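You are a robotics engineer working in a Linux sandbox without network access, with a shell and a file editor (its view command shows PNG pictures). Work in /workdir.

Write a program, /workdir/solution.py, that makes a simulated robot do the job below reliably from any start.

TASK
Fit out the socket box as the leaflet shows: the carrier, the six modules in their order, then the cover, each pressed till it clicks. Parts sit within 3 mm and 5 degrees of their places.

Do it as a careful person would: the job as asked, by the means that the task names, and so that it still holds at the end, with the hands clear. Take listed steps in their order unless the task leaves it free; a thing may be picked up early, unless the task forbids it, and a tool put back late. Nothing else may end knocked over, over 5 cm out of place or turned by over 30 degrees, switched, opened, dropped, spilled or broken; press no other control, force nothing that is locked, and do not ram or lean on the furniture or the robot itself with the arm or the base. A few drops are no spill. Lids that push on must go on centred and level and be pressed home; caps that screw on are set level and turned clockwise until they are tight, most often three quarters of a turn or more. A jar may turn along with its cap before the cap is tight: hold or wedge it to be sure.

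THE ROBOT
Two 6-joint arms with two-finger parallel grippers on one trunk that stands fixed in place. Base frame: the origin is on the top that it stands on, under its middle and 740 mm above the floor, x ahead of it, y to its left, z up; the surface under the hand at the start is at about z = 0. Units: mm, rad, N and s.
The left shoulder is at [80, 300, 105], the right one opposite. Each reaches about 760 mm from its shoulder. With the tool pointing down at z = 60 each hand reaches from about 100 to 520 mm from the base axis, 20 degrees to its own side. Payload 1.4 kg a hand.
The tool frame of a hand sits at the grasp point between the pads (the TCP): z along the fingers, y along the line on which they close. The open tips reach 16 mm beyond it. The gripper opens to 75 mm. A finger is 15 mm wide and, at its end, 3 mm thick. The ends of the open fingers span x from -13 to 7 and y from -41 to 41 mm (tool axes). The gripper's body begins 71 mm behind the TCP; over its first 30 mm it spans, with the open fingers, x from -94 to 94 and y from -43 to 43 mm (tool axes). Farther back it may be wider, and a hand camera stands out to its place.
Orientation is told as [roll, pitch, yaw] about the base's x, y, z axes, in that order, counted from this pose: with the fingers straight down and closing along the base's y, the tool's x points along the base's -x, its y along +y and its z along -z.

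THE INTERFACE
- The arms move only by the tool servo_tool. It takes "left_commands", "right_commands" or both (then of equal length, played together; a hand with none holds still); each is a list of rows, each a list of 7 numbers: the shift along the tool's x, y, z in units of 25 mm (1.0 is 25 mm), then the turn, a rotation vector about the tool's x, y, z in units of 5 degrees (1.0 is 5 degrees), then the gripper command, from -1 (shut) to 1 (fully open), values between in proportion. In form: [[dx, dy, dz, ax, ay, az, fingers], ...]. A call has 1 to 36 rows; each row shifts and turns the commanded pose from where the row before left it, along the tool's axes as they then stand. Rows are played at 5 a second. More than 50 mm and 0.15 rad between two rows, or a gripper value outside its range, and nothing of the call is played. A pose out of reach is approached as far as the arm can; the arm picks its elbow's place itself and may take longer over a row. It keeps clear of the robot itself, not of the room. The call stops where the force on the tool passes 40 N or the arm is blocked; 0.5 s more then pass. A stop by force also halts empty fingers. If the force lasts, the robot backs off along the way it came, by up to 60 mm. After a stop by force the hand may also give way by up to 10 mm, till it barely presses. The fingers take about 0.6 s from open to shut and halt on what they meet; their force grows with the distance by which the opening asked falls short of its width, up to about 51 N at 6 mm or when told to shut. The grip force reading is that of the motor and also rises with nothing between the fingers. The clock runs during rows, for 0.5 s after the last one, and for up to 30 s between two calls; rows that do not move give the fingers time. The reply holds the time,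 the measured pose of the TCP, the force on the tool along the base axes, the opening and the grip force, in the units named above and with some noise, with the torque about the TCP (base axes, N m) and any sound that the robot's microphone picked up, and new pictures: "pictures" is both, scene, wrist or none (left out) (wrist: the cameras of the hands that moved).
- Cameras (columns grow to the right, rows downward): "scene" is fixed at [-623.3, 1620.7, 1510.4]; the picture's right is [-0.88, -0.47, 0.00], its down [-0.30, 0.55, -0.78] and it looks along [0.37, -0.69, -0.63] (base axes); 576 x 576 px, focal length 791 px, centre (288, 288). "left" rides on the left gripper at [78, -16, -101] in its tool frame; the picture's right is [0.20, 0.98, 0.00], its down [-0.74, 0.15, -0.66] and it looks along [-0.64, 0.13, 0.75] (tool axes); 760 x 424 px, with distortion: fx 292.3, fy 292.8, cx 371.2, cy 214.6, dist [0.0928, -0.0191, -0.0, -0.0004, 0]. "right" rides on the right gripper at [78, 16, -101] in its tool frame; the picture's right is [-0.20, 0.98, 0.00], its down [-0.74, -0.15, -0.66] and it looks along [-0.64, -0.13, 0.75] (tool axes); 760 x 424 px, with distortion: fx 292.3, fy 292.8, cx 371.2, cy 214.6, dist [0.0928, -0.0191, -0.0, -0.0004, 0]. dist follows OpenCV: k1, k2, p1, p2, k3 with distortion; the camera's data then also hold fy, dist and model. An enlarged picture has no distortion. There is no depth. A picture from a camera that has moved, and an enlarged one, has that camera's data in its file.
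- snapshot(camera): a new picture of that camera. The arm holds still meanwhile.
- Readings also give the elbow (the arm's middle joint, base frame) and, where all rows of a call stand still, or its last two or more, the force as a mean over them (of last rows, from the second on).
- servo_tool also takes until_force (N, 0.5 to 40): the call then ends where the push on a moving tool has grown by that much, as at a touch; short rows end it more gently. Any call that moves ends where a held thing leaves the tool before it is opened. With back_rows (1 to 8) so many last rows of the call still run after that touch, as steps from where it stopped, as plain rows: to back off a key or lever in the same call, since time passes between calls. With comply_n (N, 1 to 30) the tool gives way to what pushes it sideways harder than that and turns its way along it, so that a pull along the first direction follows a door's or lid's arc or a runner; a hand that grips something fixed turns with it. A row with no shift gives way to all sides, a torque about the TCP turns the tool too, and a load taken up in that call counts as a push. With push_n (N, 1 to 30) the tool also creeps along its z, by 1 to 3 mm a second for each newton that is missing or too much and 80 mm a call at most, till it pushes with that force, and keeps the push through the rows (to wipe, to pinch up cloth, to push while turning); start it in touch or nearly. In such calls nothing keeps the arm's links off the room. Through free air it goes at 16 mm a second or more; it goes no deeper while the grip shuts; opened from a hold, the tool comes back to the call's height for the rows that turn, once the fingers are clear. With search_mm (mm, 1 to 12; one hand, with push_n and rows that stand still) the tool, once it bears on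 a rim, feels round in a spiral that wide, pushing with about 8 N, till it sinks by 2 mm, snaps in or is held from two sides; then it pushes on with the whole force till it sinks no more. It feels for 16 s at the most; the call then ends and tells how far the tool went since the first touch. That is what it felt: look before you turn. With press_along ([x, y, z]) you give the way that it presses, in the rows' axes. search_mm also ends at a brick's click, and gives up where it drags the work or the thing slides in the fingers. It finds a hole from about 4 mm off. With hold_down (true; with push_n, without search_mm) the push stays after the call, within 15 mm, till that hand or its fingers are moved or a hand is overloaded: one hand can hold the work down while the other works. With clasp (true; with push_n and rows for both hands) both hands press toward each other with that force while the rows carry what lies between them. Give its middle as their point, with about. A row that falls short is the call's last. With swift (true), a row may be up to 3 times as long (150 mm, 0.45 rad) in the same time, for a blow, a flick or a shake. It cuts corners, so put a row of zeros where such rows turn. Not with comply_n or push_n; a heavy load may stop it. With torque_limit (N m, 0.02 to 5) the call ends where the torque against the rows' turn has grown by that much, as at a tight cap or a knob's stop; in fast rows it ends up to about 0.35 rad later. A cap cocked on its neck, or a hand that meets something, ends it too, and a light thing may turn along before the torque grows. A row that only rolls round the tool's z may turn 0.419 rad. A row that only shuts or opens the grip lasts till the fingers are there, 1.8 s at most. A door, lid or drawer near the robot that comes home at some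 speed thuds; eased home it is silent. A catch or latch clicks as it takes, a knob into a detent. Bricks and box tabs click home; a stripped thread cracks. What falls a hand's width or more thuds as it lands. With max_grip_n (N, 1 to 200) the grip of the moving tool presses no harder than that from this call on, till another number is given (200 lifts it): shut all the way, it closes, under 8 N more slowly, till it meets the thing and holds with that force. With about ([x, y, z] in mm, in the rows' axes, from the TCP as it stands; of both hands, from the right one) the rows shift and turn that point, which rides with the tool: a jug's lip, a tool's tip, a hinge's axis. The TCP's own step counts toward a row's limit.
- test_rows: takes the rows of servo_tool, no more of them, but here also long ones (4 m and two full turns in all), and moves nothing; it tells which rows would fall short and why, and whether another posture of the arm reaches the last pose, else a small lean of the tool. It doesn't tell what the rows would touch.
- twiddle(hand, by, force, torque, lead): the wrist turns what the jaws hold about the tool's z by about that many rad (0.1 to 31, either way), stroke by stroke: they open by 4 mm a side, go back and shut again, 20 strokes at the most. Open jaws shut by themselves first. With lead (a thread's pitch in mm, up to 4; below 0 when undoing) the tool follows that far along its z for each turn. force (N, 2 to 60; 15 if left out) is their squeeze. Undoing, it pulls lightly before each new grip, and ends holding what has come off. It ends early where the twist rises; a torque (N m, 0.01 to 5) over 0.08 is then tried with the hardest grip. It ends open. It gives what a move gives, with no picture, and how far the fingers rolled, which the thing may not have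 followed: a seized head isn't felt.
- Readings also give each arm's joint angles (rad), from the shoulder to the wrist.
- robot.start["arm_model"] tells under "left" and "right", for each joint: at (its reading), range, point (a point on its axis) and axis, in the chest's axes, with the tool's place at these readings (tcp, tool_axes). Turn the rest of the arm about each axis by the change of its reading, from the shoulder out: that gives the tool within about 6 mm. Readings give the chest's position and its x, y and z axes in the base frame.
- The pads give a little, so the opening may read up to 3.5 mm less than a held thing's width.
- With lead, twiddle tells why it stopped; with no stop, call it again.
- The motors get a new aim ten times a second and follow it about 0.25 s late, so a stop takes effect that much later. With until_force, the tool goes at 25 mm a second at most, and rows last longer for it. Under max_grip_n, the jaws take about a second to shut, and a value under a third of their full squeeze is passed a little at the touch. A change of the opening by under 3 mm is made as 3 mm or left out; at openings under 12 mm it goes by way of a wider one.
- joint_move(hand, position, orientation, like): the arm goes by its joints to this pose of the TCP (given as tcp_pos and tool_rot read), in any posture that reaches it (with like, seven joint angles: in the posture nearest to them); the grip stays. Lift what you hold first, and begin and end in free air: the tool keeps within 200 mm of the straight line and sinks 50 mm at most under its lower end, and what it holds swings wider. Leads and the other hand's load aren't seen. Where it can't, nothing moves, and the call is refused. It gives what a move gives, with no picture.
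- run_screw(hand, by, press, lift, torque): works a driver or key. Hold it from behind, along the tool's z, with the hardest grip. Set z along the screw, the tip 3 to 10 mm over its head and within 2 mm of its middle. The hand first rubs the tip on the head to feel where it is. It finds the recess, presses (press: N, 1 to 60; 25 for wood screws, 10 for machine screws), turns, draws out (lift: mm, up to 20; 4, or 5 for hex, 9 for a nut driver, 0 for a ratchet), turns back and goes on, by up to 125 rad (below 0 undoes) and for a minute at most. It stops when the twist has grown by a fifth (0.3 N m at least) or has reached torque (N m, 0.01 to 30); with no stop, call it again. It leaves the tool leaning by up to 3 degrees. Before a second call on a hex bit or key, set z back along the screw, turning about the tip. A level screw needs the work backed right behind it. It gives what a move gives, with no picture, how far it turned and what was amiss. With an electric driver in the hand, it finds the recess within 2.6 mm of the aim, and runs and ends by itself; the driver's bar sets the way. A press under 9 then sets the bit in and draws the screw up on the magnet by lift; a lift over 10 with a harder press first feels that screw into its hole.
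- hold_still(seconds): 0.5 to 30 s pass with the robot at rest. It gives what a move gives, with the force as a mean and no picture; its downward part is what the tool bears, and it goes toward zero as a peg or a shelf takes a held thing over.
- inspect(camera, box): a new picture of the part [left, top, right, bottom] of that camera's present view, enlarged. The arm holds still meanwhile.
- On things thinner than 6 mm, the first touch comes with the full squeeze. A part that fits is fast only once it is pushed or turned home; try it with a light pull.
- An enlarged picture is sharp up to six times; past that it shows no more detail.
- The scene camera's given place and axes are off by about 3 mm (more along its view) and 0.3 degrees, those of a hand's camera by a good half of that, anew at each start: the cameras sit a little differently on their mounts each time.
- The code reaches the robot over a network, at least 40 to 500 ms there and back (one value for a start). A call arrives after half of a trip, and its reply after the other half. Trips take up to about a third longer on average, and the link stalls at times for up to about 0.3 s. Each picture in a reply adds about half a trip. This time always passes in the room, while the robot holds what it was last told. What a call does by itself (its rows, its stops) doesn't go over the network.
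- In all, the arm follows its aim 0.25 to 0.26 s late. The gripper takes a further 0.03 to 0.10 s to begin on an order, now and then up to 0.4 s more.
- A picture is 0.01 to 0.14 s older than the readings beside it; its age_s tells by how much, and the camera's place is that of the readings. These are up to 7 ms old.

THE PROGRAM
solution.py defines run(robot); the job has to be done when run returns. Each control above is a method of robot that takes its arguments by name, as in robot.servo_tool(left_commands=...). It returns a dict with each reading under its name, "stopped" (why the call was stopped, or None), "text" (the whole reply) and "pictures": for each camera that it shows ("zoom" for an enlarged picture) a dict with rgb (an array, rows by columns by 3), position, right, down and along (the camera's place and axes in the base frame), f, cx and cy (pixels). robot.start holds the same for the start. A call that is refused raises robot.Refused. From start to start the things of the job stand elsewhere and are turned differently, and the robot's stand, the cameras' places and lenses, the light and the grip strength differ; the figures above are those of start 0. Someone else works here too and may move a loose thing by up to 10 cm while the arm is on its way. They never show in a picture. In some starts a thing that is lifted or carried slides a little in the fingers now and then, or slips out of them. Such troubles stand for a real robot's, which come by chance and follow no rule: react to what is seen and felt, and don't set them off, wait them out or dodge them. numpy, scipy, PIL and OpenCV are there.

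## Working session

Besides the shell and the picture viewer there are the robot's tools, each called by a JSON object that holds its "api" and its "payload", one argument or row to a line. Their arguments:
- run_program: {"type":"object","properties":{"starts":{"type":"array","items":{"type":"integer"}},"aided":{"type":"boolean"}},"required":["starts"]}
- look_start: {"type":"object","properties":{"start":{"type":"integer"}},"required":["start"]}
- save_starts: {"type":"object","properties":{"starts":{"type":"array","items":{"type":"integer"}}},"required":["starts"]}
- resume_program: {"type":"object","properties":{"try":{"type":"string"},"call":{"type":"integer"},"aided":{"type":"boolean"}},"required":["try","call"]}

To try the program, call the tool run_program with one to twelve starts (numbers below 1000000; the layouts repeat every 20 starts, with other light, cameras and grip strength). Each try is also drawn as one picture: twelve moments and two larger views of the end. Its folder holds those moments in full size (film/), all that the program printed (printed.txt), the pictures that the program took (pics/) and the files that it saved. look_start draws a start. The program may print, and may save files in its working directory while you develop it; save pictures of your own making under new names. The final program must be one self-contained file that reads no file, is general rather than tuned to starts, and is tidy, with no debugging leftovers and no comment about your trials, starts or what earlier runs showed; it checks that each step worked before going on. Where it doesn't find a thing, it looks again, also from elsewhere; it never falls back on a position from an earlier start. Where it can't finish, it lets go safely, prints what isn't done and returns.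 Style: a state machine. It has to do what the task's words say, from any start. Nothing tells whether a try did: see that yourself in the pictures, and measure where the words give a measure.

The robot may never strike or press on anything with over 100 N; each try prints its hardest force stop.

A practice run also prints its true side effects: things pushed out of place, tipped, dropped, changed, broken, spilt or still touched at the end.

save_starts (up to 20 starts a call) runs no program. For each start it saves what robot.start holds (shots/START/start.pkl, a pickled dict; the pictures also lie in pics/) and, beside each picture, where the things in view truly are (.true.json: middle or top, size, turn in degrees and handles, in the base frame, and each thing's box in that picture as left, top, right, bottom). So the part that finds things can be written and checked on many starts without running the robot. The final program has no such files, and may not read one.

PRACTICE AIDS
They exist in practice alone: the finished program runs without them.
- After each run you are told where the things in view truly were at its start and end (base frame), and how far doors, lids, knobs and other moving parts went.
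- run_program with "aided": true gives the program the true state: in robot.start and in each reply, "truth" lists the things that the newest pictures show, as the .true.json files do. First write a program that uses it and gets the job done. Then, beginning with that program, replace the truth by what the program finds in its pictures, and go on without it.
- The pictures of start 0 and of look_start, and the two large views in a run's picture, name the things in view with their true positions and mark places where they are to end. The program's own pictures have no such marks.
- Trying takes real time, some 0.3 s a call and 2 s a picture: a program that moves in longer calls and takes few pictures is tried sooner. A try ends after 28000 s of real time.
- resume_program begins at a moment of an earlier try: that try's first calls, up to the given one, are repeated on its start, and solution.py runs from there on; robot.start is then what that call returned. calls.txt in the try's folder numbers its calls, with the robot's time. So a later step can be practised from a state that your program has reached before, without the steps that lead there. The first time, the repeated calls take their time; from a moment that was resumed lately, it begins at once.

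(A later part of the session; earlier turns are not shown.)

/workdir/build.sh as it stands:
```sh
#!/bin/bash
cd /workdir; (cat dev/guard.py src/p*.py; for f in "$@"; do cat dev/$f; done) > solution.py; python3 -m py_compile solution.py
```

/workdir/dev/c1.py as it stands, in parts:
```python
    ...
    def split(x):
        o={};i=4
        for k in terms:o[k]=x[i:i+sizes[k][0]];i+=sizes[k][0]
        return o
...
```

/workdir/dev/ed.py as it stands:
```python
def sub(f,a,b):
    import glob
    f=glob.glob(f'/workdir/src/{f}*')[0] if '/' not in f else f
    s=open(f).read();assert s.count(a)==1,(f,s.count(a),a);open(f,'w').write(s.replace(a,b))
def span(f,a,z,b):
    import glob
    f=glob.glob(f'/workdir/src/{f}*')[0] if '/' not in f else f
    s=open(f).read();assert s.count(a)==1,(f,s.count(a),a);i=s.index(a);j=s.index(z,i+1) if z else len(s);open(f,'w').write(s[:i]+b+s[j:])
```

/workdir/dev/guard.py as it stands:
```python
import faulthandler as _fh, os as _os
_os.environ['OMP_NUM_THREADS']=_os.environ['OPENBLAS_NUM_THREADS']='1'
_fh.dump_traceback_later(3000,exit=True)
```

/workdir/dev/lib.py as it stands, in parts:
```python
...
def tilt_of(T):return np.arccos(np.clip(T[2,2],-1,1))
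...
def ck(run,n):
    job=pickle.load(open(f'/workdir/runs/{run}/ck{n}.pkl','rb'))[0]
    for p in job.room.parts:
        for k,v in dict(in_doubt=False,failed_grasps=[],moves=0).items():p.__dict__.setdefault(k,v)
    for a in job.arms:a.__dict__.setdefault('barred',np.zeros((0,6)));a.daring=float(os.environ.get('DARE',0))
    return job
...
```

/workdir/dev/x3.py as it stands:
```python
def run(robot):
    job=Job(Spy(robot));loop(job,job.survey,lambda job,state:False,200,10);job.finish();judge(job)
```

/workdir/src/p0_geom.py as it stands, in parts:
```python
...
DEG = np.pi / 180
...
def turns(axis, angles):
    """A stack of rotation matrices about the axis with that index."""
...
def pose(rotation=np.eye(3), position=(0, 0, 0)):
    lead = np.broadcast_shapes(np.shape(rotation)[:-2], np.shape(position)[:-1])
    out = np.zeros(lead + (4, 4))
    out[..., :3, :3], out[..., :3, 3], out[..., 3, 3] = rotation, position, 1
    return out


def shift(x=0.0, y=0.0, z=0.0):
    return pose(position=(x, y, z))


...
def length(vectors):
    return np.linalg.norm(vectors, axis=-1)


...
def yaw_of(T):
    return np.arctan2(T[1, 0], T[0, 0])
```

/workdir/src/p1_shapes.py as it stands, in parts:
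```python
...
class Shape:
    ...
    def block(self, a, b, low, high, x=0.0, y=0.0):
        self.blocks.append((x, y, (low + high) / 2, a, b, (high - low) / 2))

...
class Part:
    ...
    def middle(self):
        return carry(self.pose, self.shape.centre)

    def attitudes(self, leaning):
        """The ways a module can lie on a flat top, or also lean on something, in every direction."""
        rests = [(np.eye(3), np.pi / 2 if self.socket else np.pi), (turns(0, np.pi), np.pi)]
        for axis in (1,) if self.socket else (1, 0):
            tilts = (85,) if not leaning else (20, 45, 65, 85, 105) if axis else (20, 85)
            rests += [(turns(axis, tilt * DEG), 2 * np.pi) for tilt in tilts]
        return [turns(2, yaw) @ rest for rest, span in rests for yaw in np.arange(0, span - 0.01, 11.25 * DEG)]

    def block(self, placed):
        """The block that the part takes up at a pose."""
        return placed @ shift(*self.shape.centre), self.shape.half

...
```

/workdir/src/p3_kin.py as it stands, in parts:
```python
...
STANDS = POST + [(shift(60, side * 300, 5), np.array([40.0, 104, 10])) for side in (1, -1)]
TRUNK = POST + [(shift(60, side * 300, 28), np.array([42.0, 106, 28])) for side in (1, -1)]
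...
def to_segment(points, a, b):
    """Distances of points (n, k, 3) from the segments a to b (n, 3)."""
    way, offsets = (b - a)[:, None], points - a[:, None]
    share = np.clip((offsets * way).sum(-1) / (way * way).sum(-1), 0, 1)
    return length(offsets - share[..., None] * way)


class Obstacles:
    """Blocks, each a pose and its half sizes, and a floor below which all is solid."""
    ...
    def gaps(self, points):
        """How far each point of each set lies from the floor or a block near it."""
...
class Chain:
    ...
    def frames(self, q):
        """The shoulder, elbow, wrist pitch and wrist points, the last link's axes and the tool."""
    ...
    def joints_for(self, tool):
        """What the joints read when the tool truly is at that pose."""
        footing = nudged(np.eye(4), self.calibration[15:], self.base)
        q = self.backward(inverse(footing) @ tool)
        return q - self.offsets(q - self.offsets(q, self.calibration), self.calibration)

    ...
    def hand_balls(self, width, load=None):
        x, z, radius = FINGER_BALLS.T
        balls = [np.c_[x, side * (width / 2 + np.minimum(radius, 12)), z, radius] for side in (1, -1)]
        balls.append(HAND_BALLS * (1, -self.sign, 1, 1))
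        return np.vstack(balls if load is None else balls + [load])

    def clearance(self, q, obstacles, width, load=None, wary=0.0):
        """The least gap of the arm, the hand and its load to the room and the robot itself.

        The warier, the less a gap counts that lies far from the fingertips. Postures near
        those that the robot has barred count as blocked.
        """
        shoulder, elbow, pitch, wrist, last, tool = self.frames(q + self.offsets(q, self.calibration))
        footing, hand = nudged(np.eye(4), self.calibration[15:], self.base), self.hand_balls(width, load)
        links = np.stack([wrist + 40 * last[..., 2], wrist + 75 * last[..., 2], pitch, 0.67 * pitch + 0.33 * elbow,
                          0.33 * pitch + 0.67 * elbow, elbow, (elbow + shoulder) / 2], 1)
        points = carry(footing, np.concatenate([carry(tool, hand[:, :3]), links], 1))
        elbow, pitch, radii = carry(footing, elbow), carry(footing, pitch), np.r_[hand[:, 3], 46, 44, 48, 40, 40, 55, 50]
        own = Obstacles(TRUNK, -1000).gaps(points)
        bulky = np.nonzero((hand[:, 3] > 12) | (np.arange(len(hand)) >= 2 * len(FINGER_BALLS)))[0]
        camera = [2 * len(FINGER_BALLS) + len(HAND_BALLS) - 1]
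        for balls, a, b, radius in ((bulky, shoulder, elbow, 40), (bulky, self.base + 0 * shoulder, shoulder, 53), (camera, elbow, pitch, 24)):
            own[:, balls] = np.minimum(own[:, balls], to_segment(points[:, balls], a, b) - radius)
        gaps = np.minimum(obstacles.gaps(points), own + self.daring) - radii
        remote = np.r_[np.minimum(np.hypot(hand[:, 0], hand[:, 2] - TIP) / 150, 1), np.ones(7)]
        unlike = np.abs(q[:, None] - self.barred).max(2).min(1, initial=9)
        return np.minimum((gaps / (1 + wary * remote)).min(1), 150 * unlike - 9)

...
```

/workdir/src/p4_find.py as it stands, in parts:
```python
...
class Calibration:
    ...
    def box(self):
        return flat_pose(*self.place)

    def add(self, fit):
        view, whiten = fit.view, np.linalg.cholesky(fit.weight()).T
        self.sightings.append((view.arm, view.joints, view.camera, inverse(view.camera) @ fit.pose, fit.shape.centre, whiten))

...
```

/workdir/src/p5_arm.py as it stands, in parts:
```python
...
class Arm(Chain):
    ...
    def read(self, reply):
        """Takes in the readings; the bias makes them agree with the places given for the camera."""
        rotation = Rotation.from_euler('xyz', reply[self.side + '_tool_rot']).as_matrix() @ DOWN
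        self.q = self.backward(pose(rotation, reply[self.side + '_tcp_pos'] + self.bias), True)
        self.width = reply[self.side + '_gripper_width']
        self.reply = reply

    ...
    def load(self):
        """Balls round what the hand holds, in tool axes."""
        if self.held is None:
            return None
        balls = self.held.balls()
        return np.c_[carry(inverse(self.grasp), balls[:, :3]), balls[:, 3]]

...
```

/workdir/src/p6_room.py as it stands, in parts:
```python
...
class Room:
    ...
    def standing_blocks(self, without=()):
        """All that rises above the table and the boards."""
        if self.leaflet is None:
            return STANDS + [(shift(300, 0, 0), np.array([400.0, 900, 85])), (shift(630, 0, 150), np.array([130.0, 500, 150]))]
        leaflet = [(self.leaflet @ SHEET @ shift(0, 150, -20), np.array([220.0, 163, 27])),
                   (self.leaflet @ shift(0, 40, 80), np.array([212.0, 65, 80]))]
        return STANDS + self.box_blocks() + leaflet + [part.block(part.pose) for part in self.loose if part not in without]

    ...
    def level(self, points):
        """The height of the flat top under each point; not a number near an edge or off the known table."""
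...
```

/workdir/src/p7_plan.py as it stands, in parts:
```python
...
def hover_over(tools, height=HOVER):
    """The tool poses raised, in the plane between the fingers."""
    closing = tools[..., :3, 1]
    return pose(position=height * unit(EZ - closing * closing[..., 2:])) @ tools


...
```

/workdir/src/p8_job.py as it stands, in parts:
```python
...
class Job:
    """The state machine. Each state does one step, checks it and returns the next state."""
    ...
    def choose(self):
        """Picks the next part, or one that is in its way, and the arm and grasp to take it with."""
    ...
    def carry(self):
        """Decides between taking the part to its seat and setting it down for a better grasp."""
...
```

```bash
cd /workdir; cat > /tmp/t.py <<'E'
exec(open('/workdir/dev/lib.py').read())
def detail(arm,q,w):
    sh,el,pi,wr,last,tool=arm.frames(q[None]);hand=arm.hand_balls(w);P=carry(tool,hand[:,:3]);r=hand[:,3]
    out={}
    for n,g in dict(trunk=Obstacles(TRUNK,-1000).gaps(P),upper=to_segment(P,sh,el)-40,column=to_segment(P,arm.base+0*sh,sh)-53).items():
        g=g[0]-r;k=g.argmin();out[n]=(round(float(g[k]),1),hand[k].tolist())
    return out
for n in(517,518,520,521,540):
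    job=ck('038_start120',n);a=job.arms[1];print(n,a.q,a.width,a.tool[:3,3],detail(a,a.q,a.width))
    if n in(517,520):
        g=job.part.pose@job.plan.grasps.poses[job.choice]
        for h in(45,30,18,0):q=a.joints_for(hover_over(g,h));print('   ',h,q,detail(a,q,56))
E
python3 /tmp/t.py; sed -n 510,522p runs/038_start120/calls.txt; ls runs/038_start120/film
```

```text
517 [-0.98  0.12  0.79  1.4   0.21  0.24] 55.0 [ 140.42 -324.18   67.15] {'trunk': (-5.0, [-35.0, -37.5, -24.0, 10.0]), 'upper': (-0.7, [0.0, -37.5, -24.0, 10.0]), 'column': (-20.9, [5.5, -29.0, 14.5, 1.5])}
    45 [-0.98  0.08  0.74  1.48  0.2   0.24] {'trunk': (11.8, [-54.0, -40.0, -45.0, 14.0]), 'upper': (-5.1, [3.0, -33.0, -8.0, 5.0]), 'column': (-22.1, [5.5, -29.5, 14.5, 1.5])}
    30 [-0.98  0.12  0.77  1.41  0.2   0.24] {'trunk': (-2.4, [-35.0, -38.0, -24.0, 10.0]), 'upper': (0.4, [0.0, -38.0, -24.0, 10.0]), 'column': (-19.9, [5.5, -29.5, 14.5, 1.5])}
    18 [-0.98  0.15  0.8   1.36  0.2   0.24] {'trunk': (-6.0, [-35.0, -38.0, -24.0, 10.0]), 'upper': (6.0, [0.0, -38.0, -24.0, 10.0]), 'column': (-18.1, [5.5, -29.5, 14.5, 1.5])}
    0 [-0.98  0.21  0.82  1.27  0.2   0.24] {'trunk': (-9.9, [0.0, -38.0, -24.0, 10.0]), 'upper': (12.5, [84.0, 17.0, -108.0, 21.0]), 'column': (-15.3, [5.5, -29.5, 14.5, 1.5])}
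518 [-0.98  0.12  0.79  1.4   0.21  0.24] 55.0 [ 140.42 -324.18   67.15] {'trunk': (-5.0, [-35.0, -37.5, -24.0, 10.0]), 'upper': (-0.7, [0.0, -37.5, -24.0, 10.0]), 'column': (-20.9, [5.5, -29.0, 14.5, 1.5])}
520 [-0.99  0.12  0.79  1.4   0.21  0.24] 55.0 [ 140.52 -324.38   67.15] {'trunk': (-4.9, [-35.0, -37.5, -24.0, 10.0]), 'upper': (-0.7, [0.0, -37.5, -24.0, 10.0]), 'column': (-20.7, [5.5, -29.0, 14.5, 1.5])}
    45 [-0.96 -0.02  0.77  1.44  0.19  0.28] {'trunk': (8.9, [-3.5, -29.5, 14.5, 1.5]), 'upper': (-4.0, [0.0, -38.0, -24.0, 10.0]), 'column': (-20.4, [5.5, -29.5, 14.5, 1.5])}
    30 [-0.96  0.01  0.8   1.37  0.18  0.28] {'trunk': (-1.9, [-3.5, -29.5, 14.5, 1.5]), 'upper': (0.1, [0.0, -38.0, -24.0, 10.0]), 'column': (-18.1, [5.5, -29.5, 14.5, 1.5])}
    18 [-0.96  0.04  0.83  1.32  0.18  0.28] {'trunk': (-5.5, [-35.0, -38.0, -24.0, 10.0]), 'upper': (6.1, [0.0, -38.0, -24.0, 10.0]), 'column': (-16.2, [5.5, -29.5, 14.5, 1.5])}
    0 [-0.96  0.09  0.86  1.23  0.18  0.28] {'trunk': (-11.8, [0.0, -38.0, -24.0, 10.0]), 'upper': (13.5, [84.0, 17.0, -108.0, 21.0]), 'column': (-13.3, [5.5, -29.5, 14.5, 1.5])}
521 [-0.99  0.12  0.79  1.4   0.21  0.24] 55.0 [ 140.52 -324.38   67.15] {'trunk': (-4.9, [-35.0, -37.5, -24.0, 10.0]), 'upper': (-0.7, [0.0, -37.5, -24.0, 10.0]), 'column': (-20.7, [5.5, -29.0, 14.5, 1.5])}
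540 [ 0.14  0.11  0.61  1.44 -0.06 -0.11] 44.5 [ 164.45 -298.74   75.98] {'trunk': (44.3, [5.5, 23.75, 14.5, 1.5]), 'upper': (-1.0, [84.0, 17.0, -108.0, 21.0]), 'column': (19.6, [5.5, 23.75, 14.5, 1.5])}
510 934.5 s test_rows
511 939.2 s servo_tool
512 940.7 s servo_tool
513 940.9 s inspect
514 941.3 s test_rows
515 943.2 s servo_tool
516 943.4 s test_rows
517 944.7 s servo_tool
518 944.9 s test_rows
519 947.8 s test_rows
520 948.8 s servo_tool
521 949.0 s test_rows
522 952.5 s joint_move
00_0s.png
01_35s.png
02_72s.png
03_123s.png
04_185s.png
05_276s.png
06_392s.png
07_540s.png
08_748s.png
09_878s.png
10_1032s.png
11_1115s.png
```

```bash
cd /workdir; cat > /tmp/e.py <<'E'
exec(open('/workdir/dev/ed.py').read())
sub('p3','''        for balls, a, b, radius in ((bulky, shoulder, elbow, 40), (bulky, self.base + 0 * shoulder, shoulder, 53), (camera, elbow, pitch, 24)):
''','''        whole, foot = np.arange(len(hand)), np.broadcast_to(self.base, shoulder.shape)
        for balls, a, b, radius in ((bulky, shoulder, elbow, 40), (whole, foot, shoulder, 53), (camera, elbow, pitch, 24)):
''')
E
python3 /tmp/e.py; sed -i "s/    out\['skew.*//" dev/t_near2.py; python3 dev/t_near2.py | sed 's/np.float64//g'; cat dev/t_reach2.py; python3 dev/t_reach2.py 2>&1 | tail -20
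```

```text
red socket
125 {'plain': (0.11), 'aside': (0.74)}
135 {'plain': (0.44), 'aside': (0.94)}
145 {'plain': (0.7), 'aside': (1.0)}
blue dimmer
125 {'plain': (0.15), 'aside': (0.56)}
135 {'plain': (0.52), 'aside': (0.94)}
145 {'plain': (0.78), 'aside': (1.0)}
blue dimmer
125 {'plain': (0.13), 'aside': (0.44)}
135 {'plain': (0.39), 'aside': (0.76)}
145 {'plain': (0.78), 'aside': (1.0)}
exec(open('/workdir/dev/lib.py').read())
def firstck(run):return min(int(os.path.basename(f)[2:-4]) for f in glob.glob(f'/workdir/runs/{run}/ck*.pkl'))
for a in sys.argv[1:]:
    run,n=(a.split(':')+[None])[:2]
    job=ck(run,int(n) if n else firstck(run));room=job.room;out=[]
    for part in room.parts:
        for k,v in dict(shunned=[],doubts=0,lifted=False,pin_evidence=0).items():part.__dict__.setdefault(k,v)
    for part in room.parts:
        if part.fitted or part.pose is None:continue
        if os.environ.get('FR') and not part.frame:part.fitted=True;continue
        p=Plan(room,part);c=p.choices();s,k=np.unravel_index(c.argmin(),c.shape)
        g=p.grasps.poses[k]
        out.append(f"{c.min():.0f}{'LR'[s]}"+(f"({g[0,3]:.0f},{np.arccos(-g[2,2])/DEG:.0f})" if part.frame else ''))
        part.fitted=True
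    print(a,*out,flush=True)
```

```bash
cd /workdir; cat > /tmp/e.py <<'E'
exec(open('/workdir/dev/ed.py').read())
span('p3','        whole, foot = np','            own[:, balls] = ','''        whole, foot = np.arange(len(hand)), np.broadcast_to(self.base, shoulder.shape)
        for balls, a, b, radius in ((bulky, shoulder, elbow, 40), (bulky, foot, shoulder, 53), (whole, foot, shoulder, 47),
                                    (camera, elbow, pitch, 24)):
''')
E
python3 /tmp/e.py; (python3 dev/t_reach2.py 037_start{113,114,115,116,117,118,119,120,121,122}  > /tmp/o1 2>&1 &  python3 dev/t_reach2.py 037_start12{3,4} 034_start{85,86,87,88,89} 035_start{90,91,92} > /tmp/o2 2>&1; wait); cat /tmp/o1 /tmp/o2; DARE=9 python3 dev/t_reach2.py 034_start89; grep CHOICE runs/034_start89/log.txt | head -3
```

```text
037_start113 1L(1,0) 1R 10R 12R 8R 7R 0R 1L(-1,0)
037_start114 0L(1,0) 2R 8R 13R 7L 7L 1R 0L(-1,0)
037_start115 3L(-30,20) 1R 10R 13R 13R 13R 6R 1L(1,10)
037_start116 1L(1,10) 3R 13R 8R 10R 13R 6R 1L(1,10)
037_start117 1L(1,10) 1R 19R 8R 7R 8R 7R 1L(1,10)
037_start118 1L(1,0) 21R 7R 11R 7R 1L 1L(-1,0)
037_start119 1L(-1,10) 3R 9R 13R 8L 13R 6R 1L(-1,10)
037_start120 1L(-1,0) 2R 8R 11R 7R 7L 9R 1L(1,0)
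037_start121 1L(-1,0) 1R 14R 11R 1R 8R 1R 1L(1,0)
037_start122 2L(-1,10) 1R 13R 10R 11R 7R 1R 1L(-1,10)
037_start123 1L(1,10) 1R 7R 8R 7R 7R 1R 1L(-1,10)
037_start124 1L(1,0) 0R 9R 1R 8R 13R 1R 1L(1,0)
034_start85 1L(1,0) 6R 7L 7R 12R 13R 6R 1L(1,0)
034_start86 0L(1,0) 3L 7R 10R 8L 13L 1L 1L(1,0)
034_start87 1L(1,10) 1R 10L 8R 10R 7R 1R 1L(1,10)
034_start88 1L(1,0) 1R 13R 13R 8R 7R 0R 1L(3,10)
034_start89 24L(85,20) 2R 8R 7R 7R 10R 1R 1L(1,10)
035_start90 1L(-1,10) 1R 12R 9R 7R 7R 2R 1L(-1,10)
035_start91 1L(1,0) 6R 9R 7L 7R 7L 1L 2L(-3,20)
035_start92 1L(1,0) 6R 13L 7R 13R 11L 1L 2L(1,0)
034_start89 7L(55,20) 2R 8R 7R 7R 10R 1R 1L(1,10)
[121 46] CHOICE carrier left cost 24.0 lean 20 tool tilt 21 seat inf
[127 47] CHOICE carrier left cost 9.6 lean 30 tool tilt 31 seat 0.32574928376001033
[181 49] CHOICE white socket right cost 1.9 lean 30 tool tilt 30 seat 0.30170698581246125
```

```bash
cd /workdir; cat > dev/t_moves.py <<'E'
exec(open('/workdir/dev/lib.py').read())
n=0
for d in sorted(glob.glob('/workdir/runs/0[23]*')):
    if not os.path.exists(d+'/log.pkl'):continue
    L=pickle.load(open(d+'/log.pkl','rb'));S=[e for e in L if e['tag']=='survey']
    if not S:continue
    n+=1;T0=S[0]['truth'];held=set();told=set()
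    for e in L:
        if 'truth' not in e or 'n' not in e:continue
        if e['tag']=='hold':held.add(e['part'].split()[0])
        for k,t in e['truth'].items():
            if k in held or k in told or k not in T0:continue
            m=np.array(t['centre'])-T0[k]['centre']
            if length(m)>20:told.add(k);print(d[-12:],e['n'],k,T0[k]['centre'],t['centre'],round(length(m)),'yaw',round((t['yaw']-T0[k]['yaw']+180)%360-180),'tilt',T0[k].get('tilt'),t.get('tilt'))
print(n)
E
python3 dev/t_moves.py
```

```text
s/020_start4 43 white [326.0, -197.0, 28.0] [390.0, -208.0, 28.0] 65 yaw -2 tilt 0 0
/021_start11 86 grille [145.0, 670.0, -296.0] [257.0, 670.0, -296.0] 112 yaw 0 tilt 0 0
/021_start11 596 clamp [347.0, 670.0, -301.0] [379.0, 670.0, -301.0] 32 yaw 0 tilt 0 0
/021_start16 43 red [329.0, -376.0, 28.0] [251.0, -315.0, 28.0] 99 yaw 1 tilt 0 0
/021_start19 43 carrier [144.0, 419.0, 7.0] [221.0, 397.0, 15.0] 80 yaw 15 tilt 0 10
/022_start18 43 yellow [331.0, -264.0, 20.0] [249.0, -274.0, 20.0] 83 yaw -5 tilt 85 85
/022_start33 128 carrier [286.0, 380.0, 16.0] [264.0, 324.0, 16.0] 60 yaw 0 tilt 0 0
/023_start22 43 white [337.0, -290.0, 28.0] [387.0, -310.0, 28.0] 54 yaw -2 tilt 0 0
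/024_start38 506 yellow [249.0, -274.0, 20.0] [241.0, -247.0, 20.0] 28 yaw -35 tilt 85 85
/024_start43 43 white [316.0, -488.0, 19.0] [383.0, -428.0, 26.0] 90 yaw 18 tilt 0 16
/024_start46 302 yellow [294.0, -187.0, 18.0] [327.0, -239.0, 11.0] 62 yaw -94 tilt 94 85
/024_start47 43 red [357.0, -313.0, 28.0] [353.0, -381.0, 28.0] 68 yaw 7 tilt 0 0
/027_start38 43 box [238.0, 64.0, 29.0] [248.0, 35.0, 29.0] 31 yaw 0 tilt 0 0
/027_start59 88 grille [257.0, 470.0, -296.0] [313.0, 470.0, -296.0] 56 yaw 0 tilt 0 0
/027_start59 137 carrier [221.0, 397.0, 15.0] [169.0, 395.0, 7.0] 53 yaw -16 tilt 10 0
/028_start62 347 green [316.0, -182.0, 20.0] [298.0, -240.0, 20.0] 61 yaw -3 tilt 85 85
/028_start66 333 green [359.0, -11.0, 20.0] [293.0, -23.0, 20.0] 67 yaw 5 tilt 85 85
/033_start72 43 white [487.0, -200.0, 19.0] [449.0, -149.0, 25.0] 64 yaw 23 tilt 0 22
/033_start73 484 red [279.0, -290.0, 28.0] [351.0, -321.0, 28.0] 78 yaw -1 tilt 0 0
/033_start74 125 carrier [209.0, 408.0, 16.0] [208.0, 379.0, 16.0] 29 yaw 0 tilt 0 0
/034_start69 43 box [347.0, 64.0, 29.0] [293.0, 83.0, 29.0] 57 yaw 4 tilt 0 0
/034_start79 43 blue [145.0, -108.0, 11.0] [207.0, -183.0, 16.0] 97 yaw 159 tilt 85 99
/034_start82 184 white [387.0, -310.0, 28.0] [340.0, -248.0, 28.0] 78 yaw -2 tilt 0 0
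/034_start83 43 blue [504.0, -389.0, 11.0] [432.0, -343.0, 17.0] 86 yaw -7 tilt 85 71
/035_start95 683 blue [384.0, -268.0, 18.0] [410.0, -266.0, 11.0] 27 yaw -86 tilt 90 85
/035_start97 88 black [142.0, -202.0, 11.0] [226.0, -246.0, 19.0] 95 yaw -59 tilt 85 78
/035_start98 302 black [166.0, -291.0, 17.0] [126.0, -381.0, 11.0] 99 yaw 88 tilt 80 85
/035_start99 126 carrier [221.0, 397.0, 15.0] [166.0, 414.0, 7.0] 58 yaw -12 tilt 10 0
037_start114 131 carrier [209.0, 408.0, 16.0] [206.0, 349.0, 16.0] 59 yaw 0 tilt 0 0
037_start114 136 grille [95.0, 520.0, -296.0] [123.0, 520.0, -296.0] 28 yaw 0 tilt 0 0
037_start118 43 white [460.0, -314.0, 19.0] [393.0, -270.0, 25.0] 80 yaw 7 tilt 0 21
037_start120 43 red [136.0, -302.0, 19.0] [173.0, -259.0, 25.0] 57 yaw -10 tilt 0 20
037_start123 43 grille [313.0, 420.0, -296.0] [285.0, 420.0, -296.0] 28 yaw 0 tilt 0 0
037_start123 518 red [332.0, -317.0, 28.0] [353.0, -294.0, 28.0] 31 yaw 5 tilt 0 0
037_start124 317 green [347.0, -289.0, 20.0] [335.0, -231.0, 20.0] 59 yaw 4 tilt 85 85
107
```

```bash
cd /workdir; cat > dev/t_mc.py <<'E'
exec(open('/workdir/dev/lib.py').read())
def firstck(run):return min(int(os.path.basename(f)[2:-4]) for f in glob.glob(f'/workdir/runs/{run}/ck*.pkl'))
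Job.note=lambda job,tag,*w:setattr(job,'cost',w[0])
rng=np.random.default_rng(int(sys.argv[1]));t0=time.time();n=0;runs=sys.argv[2:]
while time.time()-t0<500:
    run=runs[n%len(runs)];job=ck(run,firstck(run));room=job.room
    if room.missing:runs.remove(run);continue
    k=rng.integers(9);parts=room.parts
    if k==8:
        a=rng.uniform(0,6.28);room.box=shift(*rng.uniform(30,100)*np.array([np.cos(a),np.sin(a)]))@room.box;k=rng.integers(8);what='box'
        pts=carry(room.box,np.array(list(product(np.linspace(-140,140,15),np.linspace(-60,60,7),[10.]))))
        blocks=STANDS+[(room.leaflet@shift(0,0,20),np.array([210,96,20.]))]+[p.block(p.pose) for p in parts]+[(P@shift(z=10),s.half) for P,s in room.boards]
        if Obstacles(blocks,-1000).gaps(pts[None]).min()<5:continue
        for p in parts[:k]:p.fitted=True
    else:
        for p in parts[:k]:p.fitted=True
        p=parts[k];a=rng.uniform(0,6.28);m=p.middle+rng.uniform(30,100)*np.array([np.cos(a),np.sin(a),0]);what='part'
        R=p.pose[:3,:3];rests=p.attitudes(False) if not p.frame else list(turns(2,np.arange(0,360,5)*DEG))
        R=turns(2,rng.normal()*.3)@max(rests,key=lambda r:np.trace(r.T@R));c=(p.shape.corners-p.shape.centre)@R.T
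        z=room.level(m[None]);z=np.nan_to_num(z[0],nan=4);m[2]=z-c[:,2].min();p.pose=pose(R,m-R@p.shape.centre)
        B=p.balls()
        if (Obstacles(room.standing_blocks((p,)),-1000).gaps(carry(p.pose,B[:,:3])[None])[0]-B[:,3]).min()<8:continue
    n+=1;p=parts[k]
    try:job.choose();r=job.cost
    except Interrupted as e:r=np.inf
    if r>28:print(run,what,p.name,p.middle.round(),'yaw',round(yaw_of(p.pose)/DEG),'tilt',round(tilt_of(p.pose)/DEG),'box',room.box[:2,3].round(),'cost',round(r,1),job.part and job.part.name,job.plan and np.ndim(job.plan.onward),flush=True)
print('n',n)
E
(python3 dev/t_mc.py 1 037_start{113,114,115,116,117,119,120,121,122} 035_start98  > /tmp/o1 2>&1 &  python3 dev/t_mc.py 2 037_start12{3,4} 034_start{85,86,87,88,89} 035_start{90,91,92} > /tmp/o2 2>&1; wait); cat /tmp/o1 /tmp/o2
```

```text
n 311
034_start88 part cover [433. 276.  10.] yaw 92 tilt 0 box [297. -39.] cost inf carrier 2
035_start92 part cover [435. 677.  14.] yaw 143 tilt 0 box [294. 159.] cost inf carrier 2
n 286
```

```bash
cd /workdir; ./build.sh hooks.py x3.py
```

```text
(no output)
```

{"api": "run_program", "payload": {
  "starts": [125,126,127,128,129,130,131,132,133,134,135,142],
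  "aided": true
}}

```text
start 125: the program ran to its end; ended at 1089 s after 616 calls; force stops 1, the hardest at 40 N; side effects: none; picture: runs/039_start125/film.png
truly, at the start (base frame, mm): socket box middle [267.0, 134.0, 29.0], turned -176.0 degrees; carrier frame middle [253.0, 432.0, 16.0], turned 52.0 degrees; white power socket middle [343.0, -325.0, 28.0], turned 104.0 degrees; black rocker module middle [284.0, -147.0, 20.0], turned -129.0 degrees; yellow charger module middle [428.0, -279.0, 16.0], turned 16.0 degrees; green pilot light middle [228.0, -116.0, 20.0], turned 164.0 degrees; blue dimmer module middle [351.0, -99.0, 17.0], turned 92.0 degrees; red power socket middle [262.0, -289.0, 28.0], turned 146.0 degrees; cover frame middle [438.0, 412.0, 19.0], turned -53.0 degrees; socket cover board middle [329.0, 386.0, 5.0], turned -92.0 degrees; socket module board middle [314.0, -221.0, 5.0], turned -88.0 degrees; socket strip leaflet middle [564.0, -20.0, 133.0], turned -90.0 degrees
truly, at the end (base frame, mm): socket box middle [267.0, 134.0, 29.0], turned -176.0 degrees; carrier frame middle [267.0, 134.0, 59.0], turned 4.0 degrees; white power socket middle [337.0, 139.0, 61.0], turned -176.0 degrees; black rocker module middle [302.0, 136.0, 62.0], turned -176.0 degrees; yellow charger module middle [279.0, 134.0, 61.0], turned 4.0 degrees; green pilot light middle [256.0, 132.0, 62.0], turned 4.0 degrees; blue dimmer module middle [232.0, 131.0, 65.0], turned -176.0 degrees; red power socket middle [198.0, 128.0, 61.0], turned -176.0 degrees; cover frame middle [267.0, 134.0, 68.0], turned -176.0 degrees; socket cover board middle [329.0, 386.0, 5.0], turned -92.0 degrees; socket module board middle [314.0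, -221.0, 5.0], turned -88.0 degrees
All parts are fitted.
JUDGE ok 11111111 states {'survey': 1, 'pick': 15, 'approach': 8, 'set_down': 7}

start 126: the program ran to its end; ended at 1340 s after 648 calls; force stops 0; side effects: none; picture: runs/039_start126/film.png
truly, at the start (base frame, mm): socket box middle [286.0, 192.0, 29.0], turned -10.0 degrees; carrier frame middle [239.0, 449.0, 16.0], turned 3.0 degrees; white power socket middle [380.0, -140.0, 28.0], turned -90.0 degrees; black rocker module middle [423.0, -66.0, 20.0], turned 99.0 degrees; yellow charger module middle [294.0, -187.0, 18.0], turned -105.0 degrees; green pilot light middle [359.0, -11.0, 20.0], turned -70.0 degrees; blue dimmer module middle [368.0, 51.0, 15.0], turned 90.0 degrees; red power socket middle [311.0, -75.0, 28.0], turned -69.0 degrees; cover frame middle [250.0, 609.0, 19.0], turned 112.0 degrees; socket strip leaflet middle [574.0, 159.0, 133.0], turned -87.0 degrees; socket module board middle [330.0, -70.0, 5.0], turned -90.0 degrees; socket cover board middle [325.0, 543.0, 5.0], turned -85.0 degrees
truly, at the end (base frame, mm): socket box middle [286.0, 192.0, 29.0], turned -10.0 degrees; carrier frame middle [286.0, 192.0, 59.0], turned -10.0 degrees; white power socket middle [217.0, 204.0, 61.0], turned -10.0 degrees; black rocker module middle [251.0, 198.0, 62.0], turned 170.0 degrees; yellow charger module middle [275.0, 194.0, 61.0], turned 170.0 degrees; green pilot light middle [298.0, 190.0, 62.0], turned 170.0 degrees; blue dimmer module middle [321.0, 186.0, 64.0], turned 170.0 degrees; red power socket middle [355.0, 180.0, 61.0], turned -10.0 degrees; cover frame middle [286.0, 192.0, 68.0], turned -10.0 degrees; socket cover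 board middle [325.0, 543.0, 5.0], turned -85.0 degrees
489 pick the blue dimmer is not as it was
All parts are fitted.
JUDGE ok 11111111 states {'survey': 1, 'pick': 16, 'approach': 8, 'set_down': 6, 'search': 1}

start 127: the program ran to its end; ended at 1095 s after 614 calls; force stops 0; side effects: none; picture: runs/039_start127/film.png
truly, at the start (base frame, mm): socket box middle [297.0, -65.0, 29.0], turned -16.0 degrees; carrier frame middle [267.0, 238.0, 16.0], turned -88.0 degrees; white power socket middle [435.0, -401.0, 25.0], turned 10.0 degrees; black rocker module middle [261.0, -260.0, 19.0], turned 76.0 degrees; yellow charger module middle [229.0, -453.0, 20.0], turned -58.0 degrees; green pilot light middle [396.0, -481.0, 20.0], turned -67.0 degrees; blue dimmer module middle [304.0, -472.0, 20.0], turned -88.0 degrees; red power socket middle [353.0, -381.0, 28.0], turned 119.0 degrees; cover frame middle [436.0, 257.0, 18.0], turned 148.0 degrees; socket cover board middle [319.0, 240.0, 5.0], turned -88.0 degrees; socket module board middle [322.0, -378.0, 5.0], turned -94.0 degrees; socket strip leaflet middle [569.0, -76.0, 133.0], turned -92.0 degrees
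truly, at the end (base frame, mm): socket box middle [297.0, -65.0, 29.0], turned -16.0 degrees; carrier frame middle [297.0, -65.0, 59.0], turned -16.0 degrees; white power socket middle [230.0, -45.0, 61.0], turned 164.0 degrees; black rocker module middle [263.0, -55.0, 62.0], turned 164.0 degrees; yellow charger module middle [286.0, -62.0, 61.0], turned 164.0 degrees; green pilot light middle [308.0, -69.0, 62.0], turned 164.0 degrees; blue dimmer module middle [331.0, -75.0, 64.0], turned 164.0 degrees; red power socket middle [364.0, -85.0, 61.0], turned 164.0 degrees; cover frame middle [297.0, -65.0, 68.0], turned 164.0 degrees; socket module board middle [322.0, -378.0, 5.0], turned -94.0 degrees; socket cover board middle [319.0, 240.0, 5.0], turned -88.0 degrees
All parts are fitted.
JUDGE ok 11111111 states {'survey': 1, 'search': 1, 'pick': 13, 'approach': 8, 'set_down': 5}

start 128: the program ran to its end; ended at 921 s after 533 calls; force stops 0; side effects: none; picture: runs/039_start128/film.png
truly, at the start (base frame, mm): socket box middle [296.0, -37.0, 29.0], turned -132.0 degrees; carrier frame middle [246.0, 291.0, 16.0], turned 75.0 degrees; white power socket middle [201.0, -428.0, 24.0], turned 175.0 degrees; black rocker module middle [327.0, -380.0, 20.0], turned 11.0 degrees; yellow charger module middle [395.0, -267.0, 20.0], turned -125.0 degrees; green pilot light middle [258.0, -255.0, 20.0], turned -50.0 degrees; blue dimmer module middle [404.0, -375.0, 20.0], turned 88.0 degrees; red power socket middle [264.0, -353.0, 28.0], turned -167.0 degrees; cover frame middle [381.0, 298.0, 19.0], turned -92.0 degrees; socket cover board middle [329.0, 300.0, 5.0], turned -92.0 degrees; socket module board middle [322.0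, -323.0, 5.0], turned -91.0 degrees; socket strip leaflet middle [574.0, -99.0, 133.0], turned -85.0 degrees
truly, at the end (base frame, mm): socket box middle [296.0, -37.0, 29.0], turned -132.0 degrees; carrier frame middle [296.0, -37.0, 59.0], turned 48.0 degrees; white power socket middle [342.0, 15.0, 61.0], turned -132.0 degrees; black rocker module middle [319.0, -11.0, 62.0], turned -132.0 degrees; yellow charger module middle [303.0, -28.0, 61.0], turned -132.0 degrees; green pilot light middle [288.0, -46.0, 62.0], turned -131.0 degrees; blue dimmer module middle [272.0, -64.0, 64.0], turned -131.0 degrees; red power socket middle [249.0, -89.0, 61.0], turned -131.0 degrees; cover frame middle [296.0, -37.0, 68.0], turned -131.0 degrees; socket module board middle [321.0, -323.0, 5.0], turned -91.0 degrees; socket cover board middle [329.0, 300.0, 5.0], turned -92.0 degrees
All parts are fitted.
JUDGE ok 11111111 states {'survey': 1, 'pick': 13, 'approach': 8, 'set_down': 5}

start 129: the program ran to its end; ended at 1232 s after 637 calls; force stops 0; side effects: none; picture: runs/039_start129/film.png
truly, at the start (base frame, mm): socket box middle [293.0, 83.0, 29.0], turned -93.0 degrees; carrier frame middle [161.0, 301.0, 13.0], turned -91.0 degrees; white power socket middle [365.0, -318.0, 28.0], turned 166.0 degrees; black rocker module middle [271.0, -116.0, 20.0], turned 102.0 degrees; yellow charger module middle [380.0, -192.0, 20.0], turned 37.0 degrees; green pilot light middle [269.0, -213.0, 20.0], turned 85.0 degrees; blue dimmer module middle [180.0, -108.0, 17.0], turned 177.0 degrees; red power socket middle [190.0, -186.0, 28.0], turned 178.0 degrees; cover frame middle [394.0, 423.0, 18.0], turned -23.0 degrees;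 socket module board middle [286.0, -212.0, 5.0], turned -93.0 degrees; socket cover board middle [275.0, 377.0, 5.0], turned -92.0 degrees; socket strip leaflet middle [525.0, 77.0, 133.0], turned -92.0 degrees
truly, at the end (base frame, mm): socket box middle [293.0, 83.0, 29.0], turned -93.0 degrees; carrier frame middle [293.0, 83.0, 59.0], turned -93.0 degrees; white power socket middle [297.0, 153.0, 61.0], turned -93.0 degrees; black rocker module middle [295.0, 118.0, 62.0], turned -93.0 degrees; yellow charger module middle [294.0, 94.0, 61.0], turned -93.0 degrees; green pilot light middle [292.0, 71.0, 62.0], turned -93.0 degrees; blue dimmer module middle [291.0, 47.0, 64.0], turned -93.0 degrees; red power socket middle [290.0, 13.0, 61.0], turned -93.0 degrees; cover frame middle [293.0, 83.0, 68.0], turned -93.0 degrees; socket cover board middle [275.0, 377.0, 5.0], turned -92.0 degrees; socket module board middle [286.0, -212.0, 5.0], turned -93.0 degrees
49 survey the arm fell short
All parts are fitted.
JUDGE ok 11111111 states {'survey': 2, 'pick': 12, 'approach': 8, 'set_down': 4}

start 130: the program ran to its end; ended at 1014 s after 553 calls; force stops 0; side effects: none; picture: runs/039_start130/film.png
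truly, at the start (base frame, mm): socket box middle [304.0, -31.0, 29.0], turned -8.0 degrees; carrier frame middle [228.0, 200.0, 16.0], turned -177.0 degrees; white power socket middle [226.0, -247.0, 28.0], turned -75.0 degrees; black rocker module middle [312.0, -377.0, 20.0], turned -143.0 degrees; yellow charger module middle [268.0, -436.0, 20.0], turned -13.0 degrees; green pilot light middle [436.0, -337.0, 17.0], turned 2.0 degrees; blue dimmer module middle [346.0, -287.0, 20.0], turned 78.0 degrees; red power socket middle [213.0, -333.0, 25.0], turned -78.0 degrees; cover frame middle [344.0, 401.0, 19.0], turned -98.0 degrees; socket cover board middle [321.0, 309.0, 5.0], turned -83.0 degrees; socket module board middle [326.0, -321.0, 5.0], turned -85.0 degrees; socket strip leaflet middle [564.0, -80.0, 133.0], turned -90.0 degrees
truly, at the end (base frame, mm): socket box middle [304.0, -31.0, 29.0], turned -8.0 degrees; carrier frame middle [304.0, -31.0, 59.0], turned 172.0 degrees; white power socket middle [234.0, -21.0, 61.0], turned -8.0 degrees; black rocker module middle [269.0, -26.0, 62.0], turned 172.0 degrees; yellow charger module middle [292.0, -30.0, 61.0], turned 172.0 degrees; green pilot light middle [315.0, -33.0, 62.0], turned 172.0 degrees; blue dimmer module middle [338.0, -37.0, 64.0], turned 172.0 degrees; red power socket middle [373.0, -42.0, 61.0], turned -8.0 degrees; cover frame middle [304.0, -31.0, 68.0], turned 172.0 degrees; socket module board middle [326.0, -321.0, 5.0], turned -85.0 degrees; socket cover board middle [321.0, 309.0, 5.0], turned -83.0 degrees
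All parts are fitted.
JUDGE ok 11111111 states {'survey': 1, 'pick': 12, 'approach': 8, 'set_down': 4}

start 131: the program ran to its end; ended at 1081 s after 613 calls; force stops 0; side effects: none; picture: runs/039_start131/film.png
truly, at the start (base frame, mm): socket box middle [283.0, 165.0, 29.0], turned -172.0 degrees; carrier frame middle [279.0, 538.0, 16.0], turned -85.0 degrees; white power socket middle [329.0, -166.0, 28.0], turned -4.0 degrees; black rocker module middle [238.0, 41.0, 20.0], turned 89.0 degrees; yellow charger module middle [229.0, -154.0, 20.0], turned -55.0 degrees; green pilot light middle [260.0, -6.0, 20.0], turned 93.0 degrees; blue dimmer module middle [397.0, -130.0, 20.0], turned -10.0 degrees; red power socket middle [417.0, -15.0, 28.0], turned -33.0 degrees; cover frame middle [398.0, 602.0, 17.0], turned -81.0 degrees; socket strip leaflet middle [576.0, 210.0, 133.0], turned -87.0 degrees; socket cover board middle [318.0, 502.0, 5.0], turned -80.0 degrees; socket module board middle [323.0, -70.0, 5.0], turned -95.0 degrees
truly, at the end (base frame, mm): socket box middle [283.0, 165.0, 29.0], turned -172.0 degrees; carrier frame middle [283.0, 165.0, 59.0], turned -172.0 degrees; white power socket middle [352.0, 175.0, 61.0], turned 7.0 degrees; black rocker module middle [317.0, 170.0, 62.0], turned -173.0 degrees; yellow charger module middle [294.0, 167.0, 61.0], turned -172.0 degrees; green pilot light middle [271.0, 164.0, 62.0], turned -173.0 degrees; blue dimmer module middle [248.0, 160.0, 64.0], turned -172.0 degrees; red power socket middle [213.0, 156.0, 61.0], turned 7.0 degrees; cover frame middle [283.0, 165.0, 68.0], turned 8.0 degrees; socket cover board middle [318.0, 502.0, 5.0], turned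 -80.0 degrees
178 pick stopped in row 9 (right hand): the held thing left the tool; the commanded pose is now the
363 set_down the yellow charger is not as it was
All parts are fitted.
JUDGE ok 11111111 states {'survey': 1, 'pick': 15, 'approach': 8, 'search': 1, 'set_down': 5}

start 132: the program ran to its end; ended at 1048 s after 591 calls; force stops 0; side effects: none; picture: runs/039_start132/film.png
truly, at the start (base frame, mm): socket box middle [294.0, 161.0, 29.0], turned -175.0 degrees; carrier frame middle [219.0, 474.0, 14.0], turned 97.0 degrees; white power socket middle [449.0, -149.0, 25.0], turned -177.0 degrees; black rocker module middle [328.0, 32.0, 20.0], turned -120.0 degrees; yellow charger module middle [267.0, -188.0, 18.0], turned -82.0 degrees; green pilot light middle [426.0, -26.0, 20.0], turned -129.0 degrees; blue dimmer module middle [259.0, -122.0, 20.0], turned -118.0 degrees; red power socket middle [288.0, -68.0, 28.0], turned -92.0 degrees; cover frame middle [391.0, 621.0, 19.0], turned -43.0 degrees; socket strip leaflet middle [571.0, 262.0, 133.0], turned -88.0 degrees; socket module board middle [338.0, -73.0, 5.0], turned -92.0 degrees; socket cover board middle [321.0, 543.0, 5.0], turned -86.0 degrees
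truly, at the end (base frame, mm): socket box middle [294.0, 161.0, 29.0], turned -175.0 degrees; carrier frame middle [294.0, 161.0, 59.0], turned 5.0 degrees; white power socket middle [364.0, 167.0, 61.0], turned 5.0 degrees; black rocker module middle [329.0, 164.0, 62.0], turned -175.0 degrees; yellow charger module middle [306.0, 162.0, 61.0], turned -175.0 degrees; green pilot light middle [283.0, 160.0, 62.0], turned -175.0 degrees; blue dimmer module middle [259.0, 158.0, 64.0], turned -175.0 degrees; red power socket middle [224.0, 155.0, 61.0], turned 5.0 degrees; cover frame middle [294.0, 161.0, 68.0], turned -175.0 degrees; socket cover board middle [321.0, 543.0, 5.0], turned -86.0 degrees
All parts are fitted.
JUDGE ok 11111111 states {'survey': 1, 'pick': 15, 'approach': 8, 'set_down': 7}

start 133: the program ran to its end; ended at 1253 s after 576 calls; force stops 0; side effects: none; picture: runs/039_start133/film.png
truly, at the start (base frame, mm): socket box middle [257.0, 17.0, 29.0], turned -143.0 degrees; carrier frame middle [286.0, 380.0, 16.0], turned -103.0 degrees; white power socket middle [406.0, -174.0, 28.0], turned 47.0 degrees; black rocker module middle [248.0, -217.0, 20.0], turned -145.0 degrees; yellow charger module middle [376.0, -333.0, 20.0], turned 142.0 degrees; green pilot light middle [383.0, -250.0, 20.0], turned 39.0 degrees; blue dimmer module middle [452.0, -250.0, 16.0], turned 2.0 degrees; red power socket middle [279.0, -290.0, 28.0], turned 73.0 degrees; cover frame middle [416.0, 378.0, 19.0], turned -77.0 degrees; socket module board middle [336.0, -270.0, 5.0], turned -88.0 degrees; socket cover board middle [315.0, 319.0, 5.0], turned -93.0 degrees; socket strip leaflet middle [578.0, 11.0, 133.0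], turned -88.0 degrees
truly, at the end (base frame, mm): socket box middle [257.0, 16.0, 29.0], turned -143.0 degrees; carrier frame middle [257.0, 16.0, 59.0], turned -143.0 degrees; white power socket middle [313.0, 59.0, 61.0], turned 37.0 degrees; black rocker module middle [285.0, 38.0, 62.0], turned -142.0 degrees; yellow charger module middle [266.0, 24.0, 61.0], turned -143.0 degrees; green pilot light middle [248.0, 9.0, 62.0], turned -142.0 degrees; blue dimmer module middle [229.0, -5.0, 65.0], turned -143.0 degrees; red power socket middle [201.0, -26.0, 61.0], turned 37.0 degrees; cover frame middle [257.0, 16.0, 68.0], turned 37.0 degrees; socket cover board middle [315.0, 319.0, 5.0], turned -93.0 degrees; socket module board middle [336.0, -270.0, 5.0], turned -88.0 degrees
350 pick the green pilot light is not as it was
All parts are fitted.
JUDGE ok 11111111 states {'survey': 1, 'pick': 16, 'approach': 8, 'set_down': 5, 'tap': 1}

start 134: the program ran to its end; ended at 1000 s after 595 calls; force stops 0; side effects: none; picture: runs/039_start134/film.png
truly, at the start (base frame, mm): socket box middle [211.0, 62.0, 29.0], turned -34.0 degrees; carrier frame middle [209.0, 408.0, 16.0], turned -88.0 degrees; white power socket middle [300.0, -309.0, 28.0], turned -106.0 degrees; black rocker module middle [274.0, -142.0, 20.0], turned 13.0 degrees; yellow charger module middle [216.0, -342.0, 18.0], turned -88.0 degrees; green pilot light middle [381.0, -182.0, 20.0], turned -23.0 degrees; blue dimmer module middle [383.0, -257.0, 20.0], turned -69.0 degrees; red power socket middle [211.0, -218.0, 28.0], turned -129.0 degrees; cover frame middle [366.0, 434.0, 19.0], turned -20.0 degrees; socket module board middle [284.0, -226.0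, 5.0], turned -88.0 degrees; socket cover board middle [264.0, 381.0, 5.0], turned -85.0 degrees; socket strip leaflet middle [527.0, 72.0, 133.0], turned -88.0 degrees
truly, at the end (base frame, mm): socket box middle [211.0, 62.0, 29.0], turned -34.0 degrees; carrier frame middle [211.0, 62.0, 59.0], turned 146.0 degrees; white power socket middle [154.0, 102.0, 61.0], turned -34.0 degrees; black rocker module middle [182.0, 82.0, 62.0], turned -34.0 degrees; yellow charger module middle [202.0, 69.0, 61.0], turned 146.0 degrees; green pilot light middle [221.0, 56.0, 62.0], turned 146.0 degrees; blue dimmer module middle [241.0, 43.0, 64.0], turned -34.0 degrees; red power socket middle [269.0, 23.0, 61.0], turned 146.0 degrees; cover frame middle [211.0, 62.0, 68.0], turned -34.0 degrees; socket cover board middle [264.0, 381.0, 5.0], turned -85.0 degrees; socket module board middle [284.0, -226.0, 5.0], turned -88.0 degrees
All parts are fitted.
JUDGE ok 11111111 states {'survey': 1, 'pick': 14, 'approach': 8, 'set_down': 5}

start 135: the program ran to its end; ended at 1296 s after 645 calls; force stops 0; side effects: none; picture: runs/039_start135/film.png
truly, at the start (base frame, mm): socket box middle [227.0, 11.0, 29.0], turned 176.0 degrees; carrier frame middle [183.0, 283.0, 16.0], turned 86.0 degrees; white power socket middle [318.0, -376.0, 28.0], turned 34.0 degrees; black rocker module middle [238.0, -180.0, 20.0], turned -89.0 degrees; yellow charger module middle [263.0, -272.0, 20.0], turned -45.0 degrees; green pilot light middle [322.0, -163.0, 18.0], turned 103.0 degrees; blue dimmer module middle [384.0, -268.0, 18.0], turned -14.0 degrees; red power socket middle [197.0, -298.0, 28.0], turned -171.0 degrees; cover frame middle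 [389.0, 345.0, 18.0], turned 171.0 degrees; socket cover board middle [273.0, 293.0, 5.0], turned -88.0 degrees; socket module board middle [278.0, -280.0, 5.0], turned -91.0 degrees; socket strip leaflet middle [527.0, -1.0, 133.0], turned -91.0 degrees
truly, at the end (base frame, mm): socket box middle [227.0, 11.0, 29.0], turned 176.0 degrees; carrier frame middle [227.0, 11.0, 59.0], turned -4.0 degrees; white power socket middle [296.0, 5.0, 61.0], turned -4.0 degrees; black rocker module middle [261.0, 8.0, 63.0], turned 175.0 degrees; yellow charger module middle [238.0, 10.0, 61.0], turned -5.0 degrees; green pilot light middle [215.0, 12.0, 62.0], turned -5.0 degrees; blue dimmer module middle [191.0, 13.0, 64.0], turned -5.0 degrees; red power socket middle [157.0, 16.0, 61.0], turned 176.0 degrees; cover frame middle [227.0, 11.0, 68.0], turned 176.0 degrees; socket cover board middle [273.0, 293.0, 5.0], turned -88.0 degrees; socket module board middle [278.0, -280.0, 5.0], turned -91.0 degrees
All parts are fitted.
JUDGE ok 11111111 states {'survey': 1, 'pick': 16, 'approach': 8, 'set_down': 8}

start 142: the program ran to its end; ended at 1185 s after 578 calls; force stops 0; side effects: none; picture: runs/039_start142/film.png
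truly, at the start (base frame, mm): socket box middle [279.0, 11.0, 29.0], turned 176.0 degrees; carrier frame middle [225.0, 257.0, 16.0], turned 7.0 degrees; white power socket middle [387.0, -310.0, 28.0], turned 7.0 degrees; yellow charger module middle [243.0, -358.0, 20.0], turned 164.0 degrees; green pilot light middle [316.0, -182.0, 20.0], turned -116.0 degrees; blue dimmer module middle [442.0, -196.0, 17.0], turned 0.0 degrees; red power socket middle [259.0, -279.0, 28.0], turned 61.0 degrees; cover frame middle [406.0, 422.0, 19.0], turned 54.0 degrees; socket module board middle [330.0, -270.0, 5.0], turned -90.0 degrees; socket cover board middle [325.0, 340.0, 5.0], turned -89.0 degrees; socket strip leaflet middle [570.0, 20.0, 133.0], turned -90.0 degrees
truly, at the end (base frame, mm): socket box middle [279.0, 11.0, 29.0], turned 176.0 degrees; carrier frame middle [279.0, 11.0, 59.0], turned -3.0 degrees; white power socket middle [349.0, 7.0, 61.0], turned -3.0 degrees; black rocker module middle [314.0, 9.0, 62.0], turned 177.0 degrees; yellow charger module middle [291.0, 11.0, 61.0], turned -4.0 degrees; green pilot light middle [267.0, 12.0, 62.0], turned 177.0 degrees; blue dimmer module middle [244.0, 13.0, 64.0], turned -4.0 degrees; red power socket middle [209.0, 16.0, 61.0], turned 177.0 degrees; cover frame middle [279.0, 11.0, 68.0], turned -3.0 degrees; socket cover board middle [325.0, 340.0, 5.0], turned -89.0 degrees; socket module board middle [330.0, -270.0, 5.0], turned -90.0 degrees
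All parts are fitted.
JUDGE ok 11111111 states {'survey': 1, 'pick': 13, 'approach': 8, 'set_down': 5}
```

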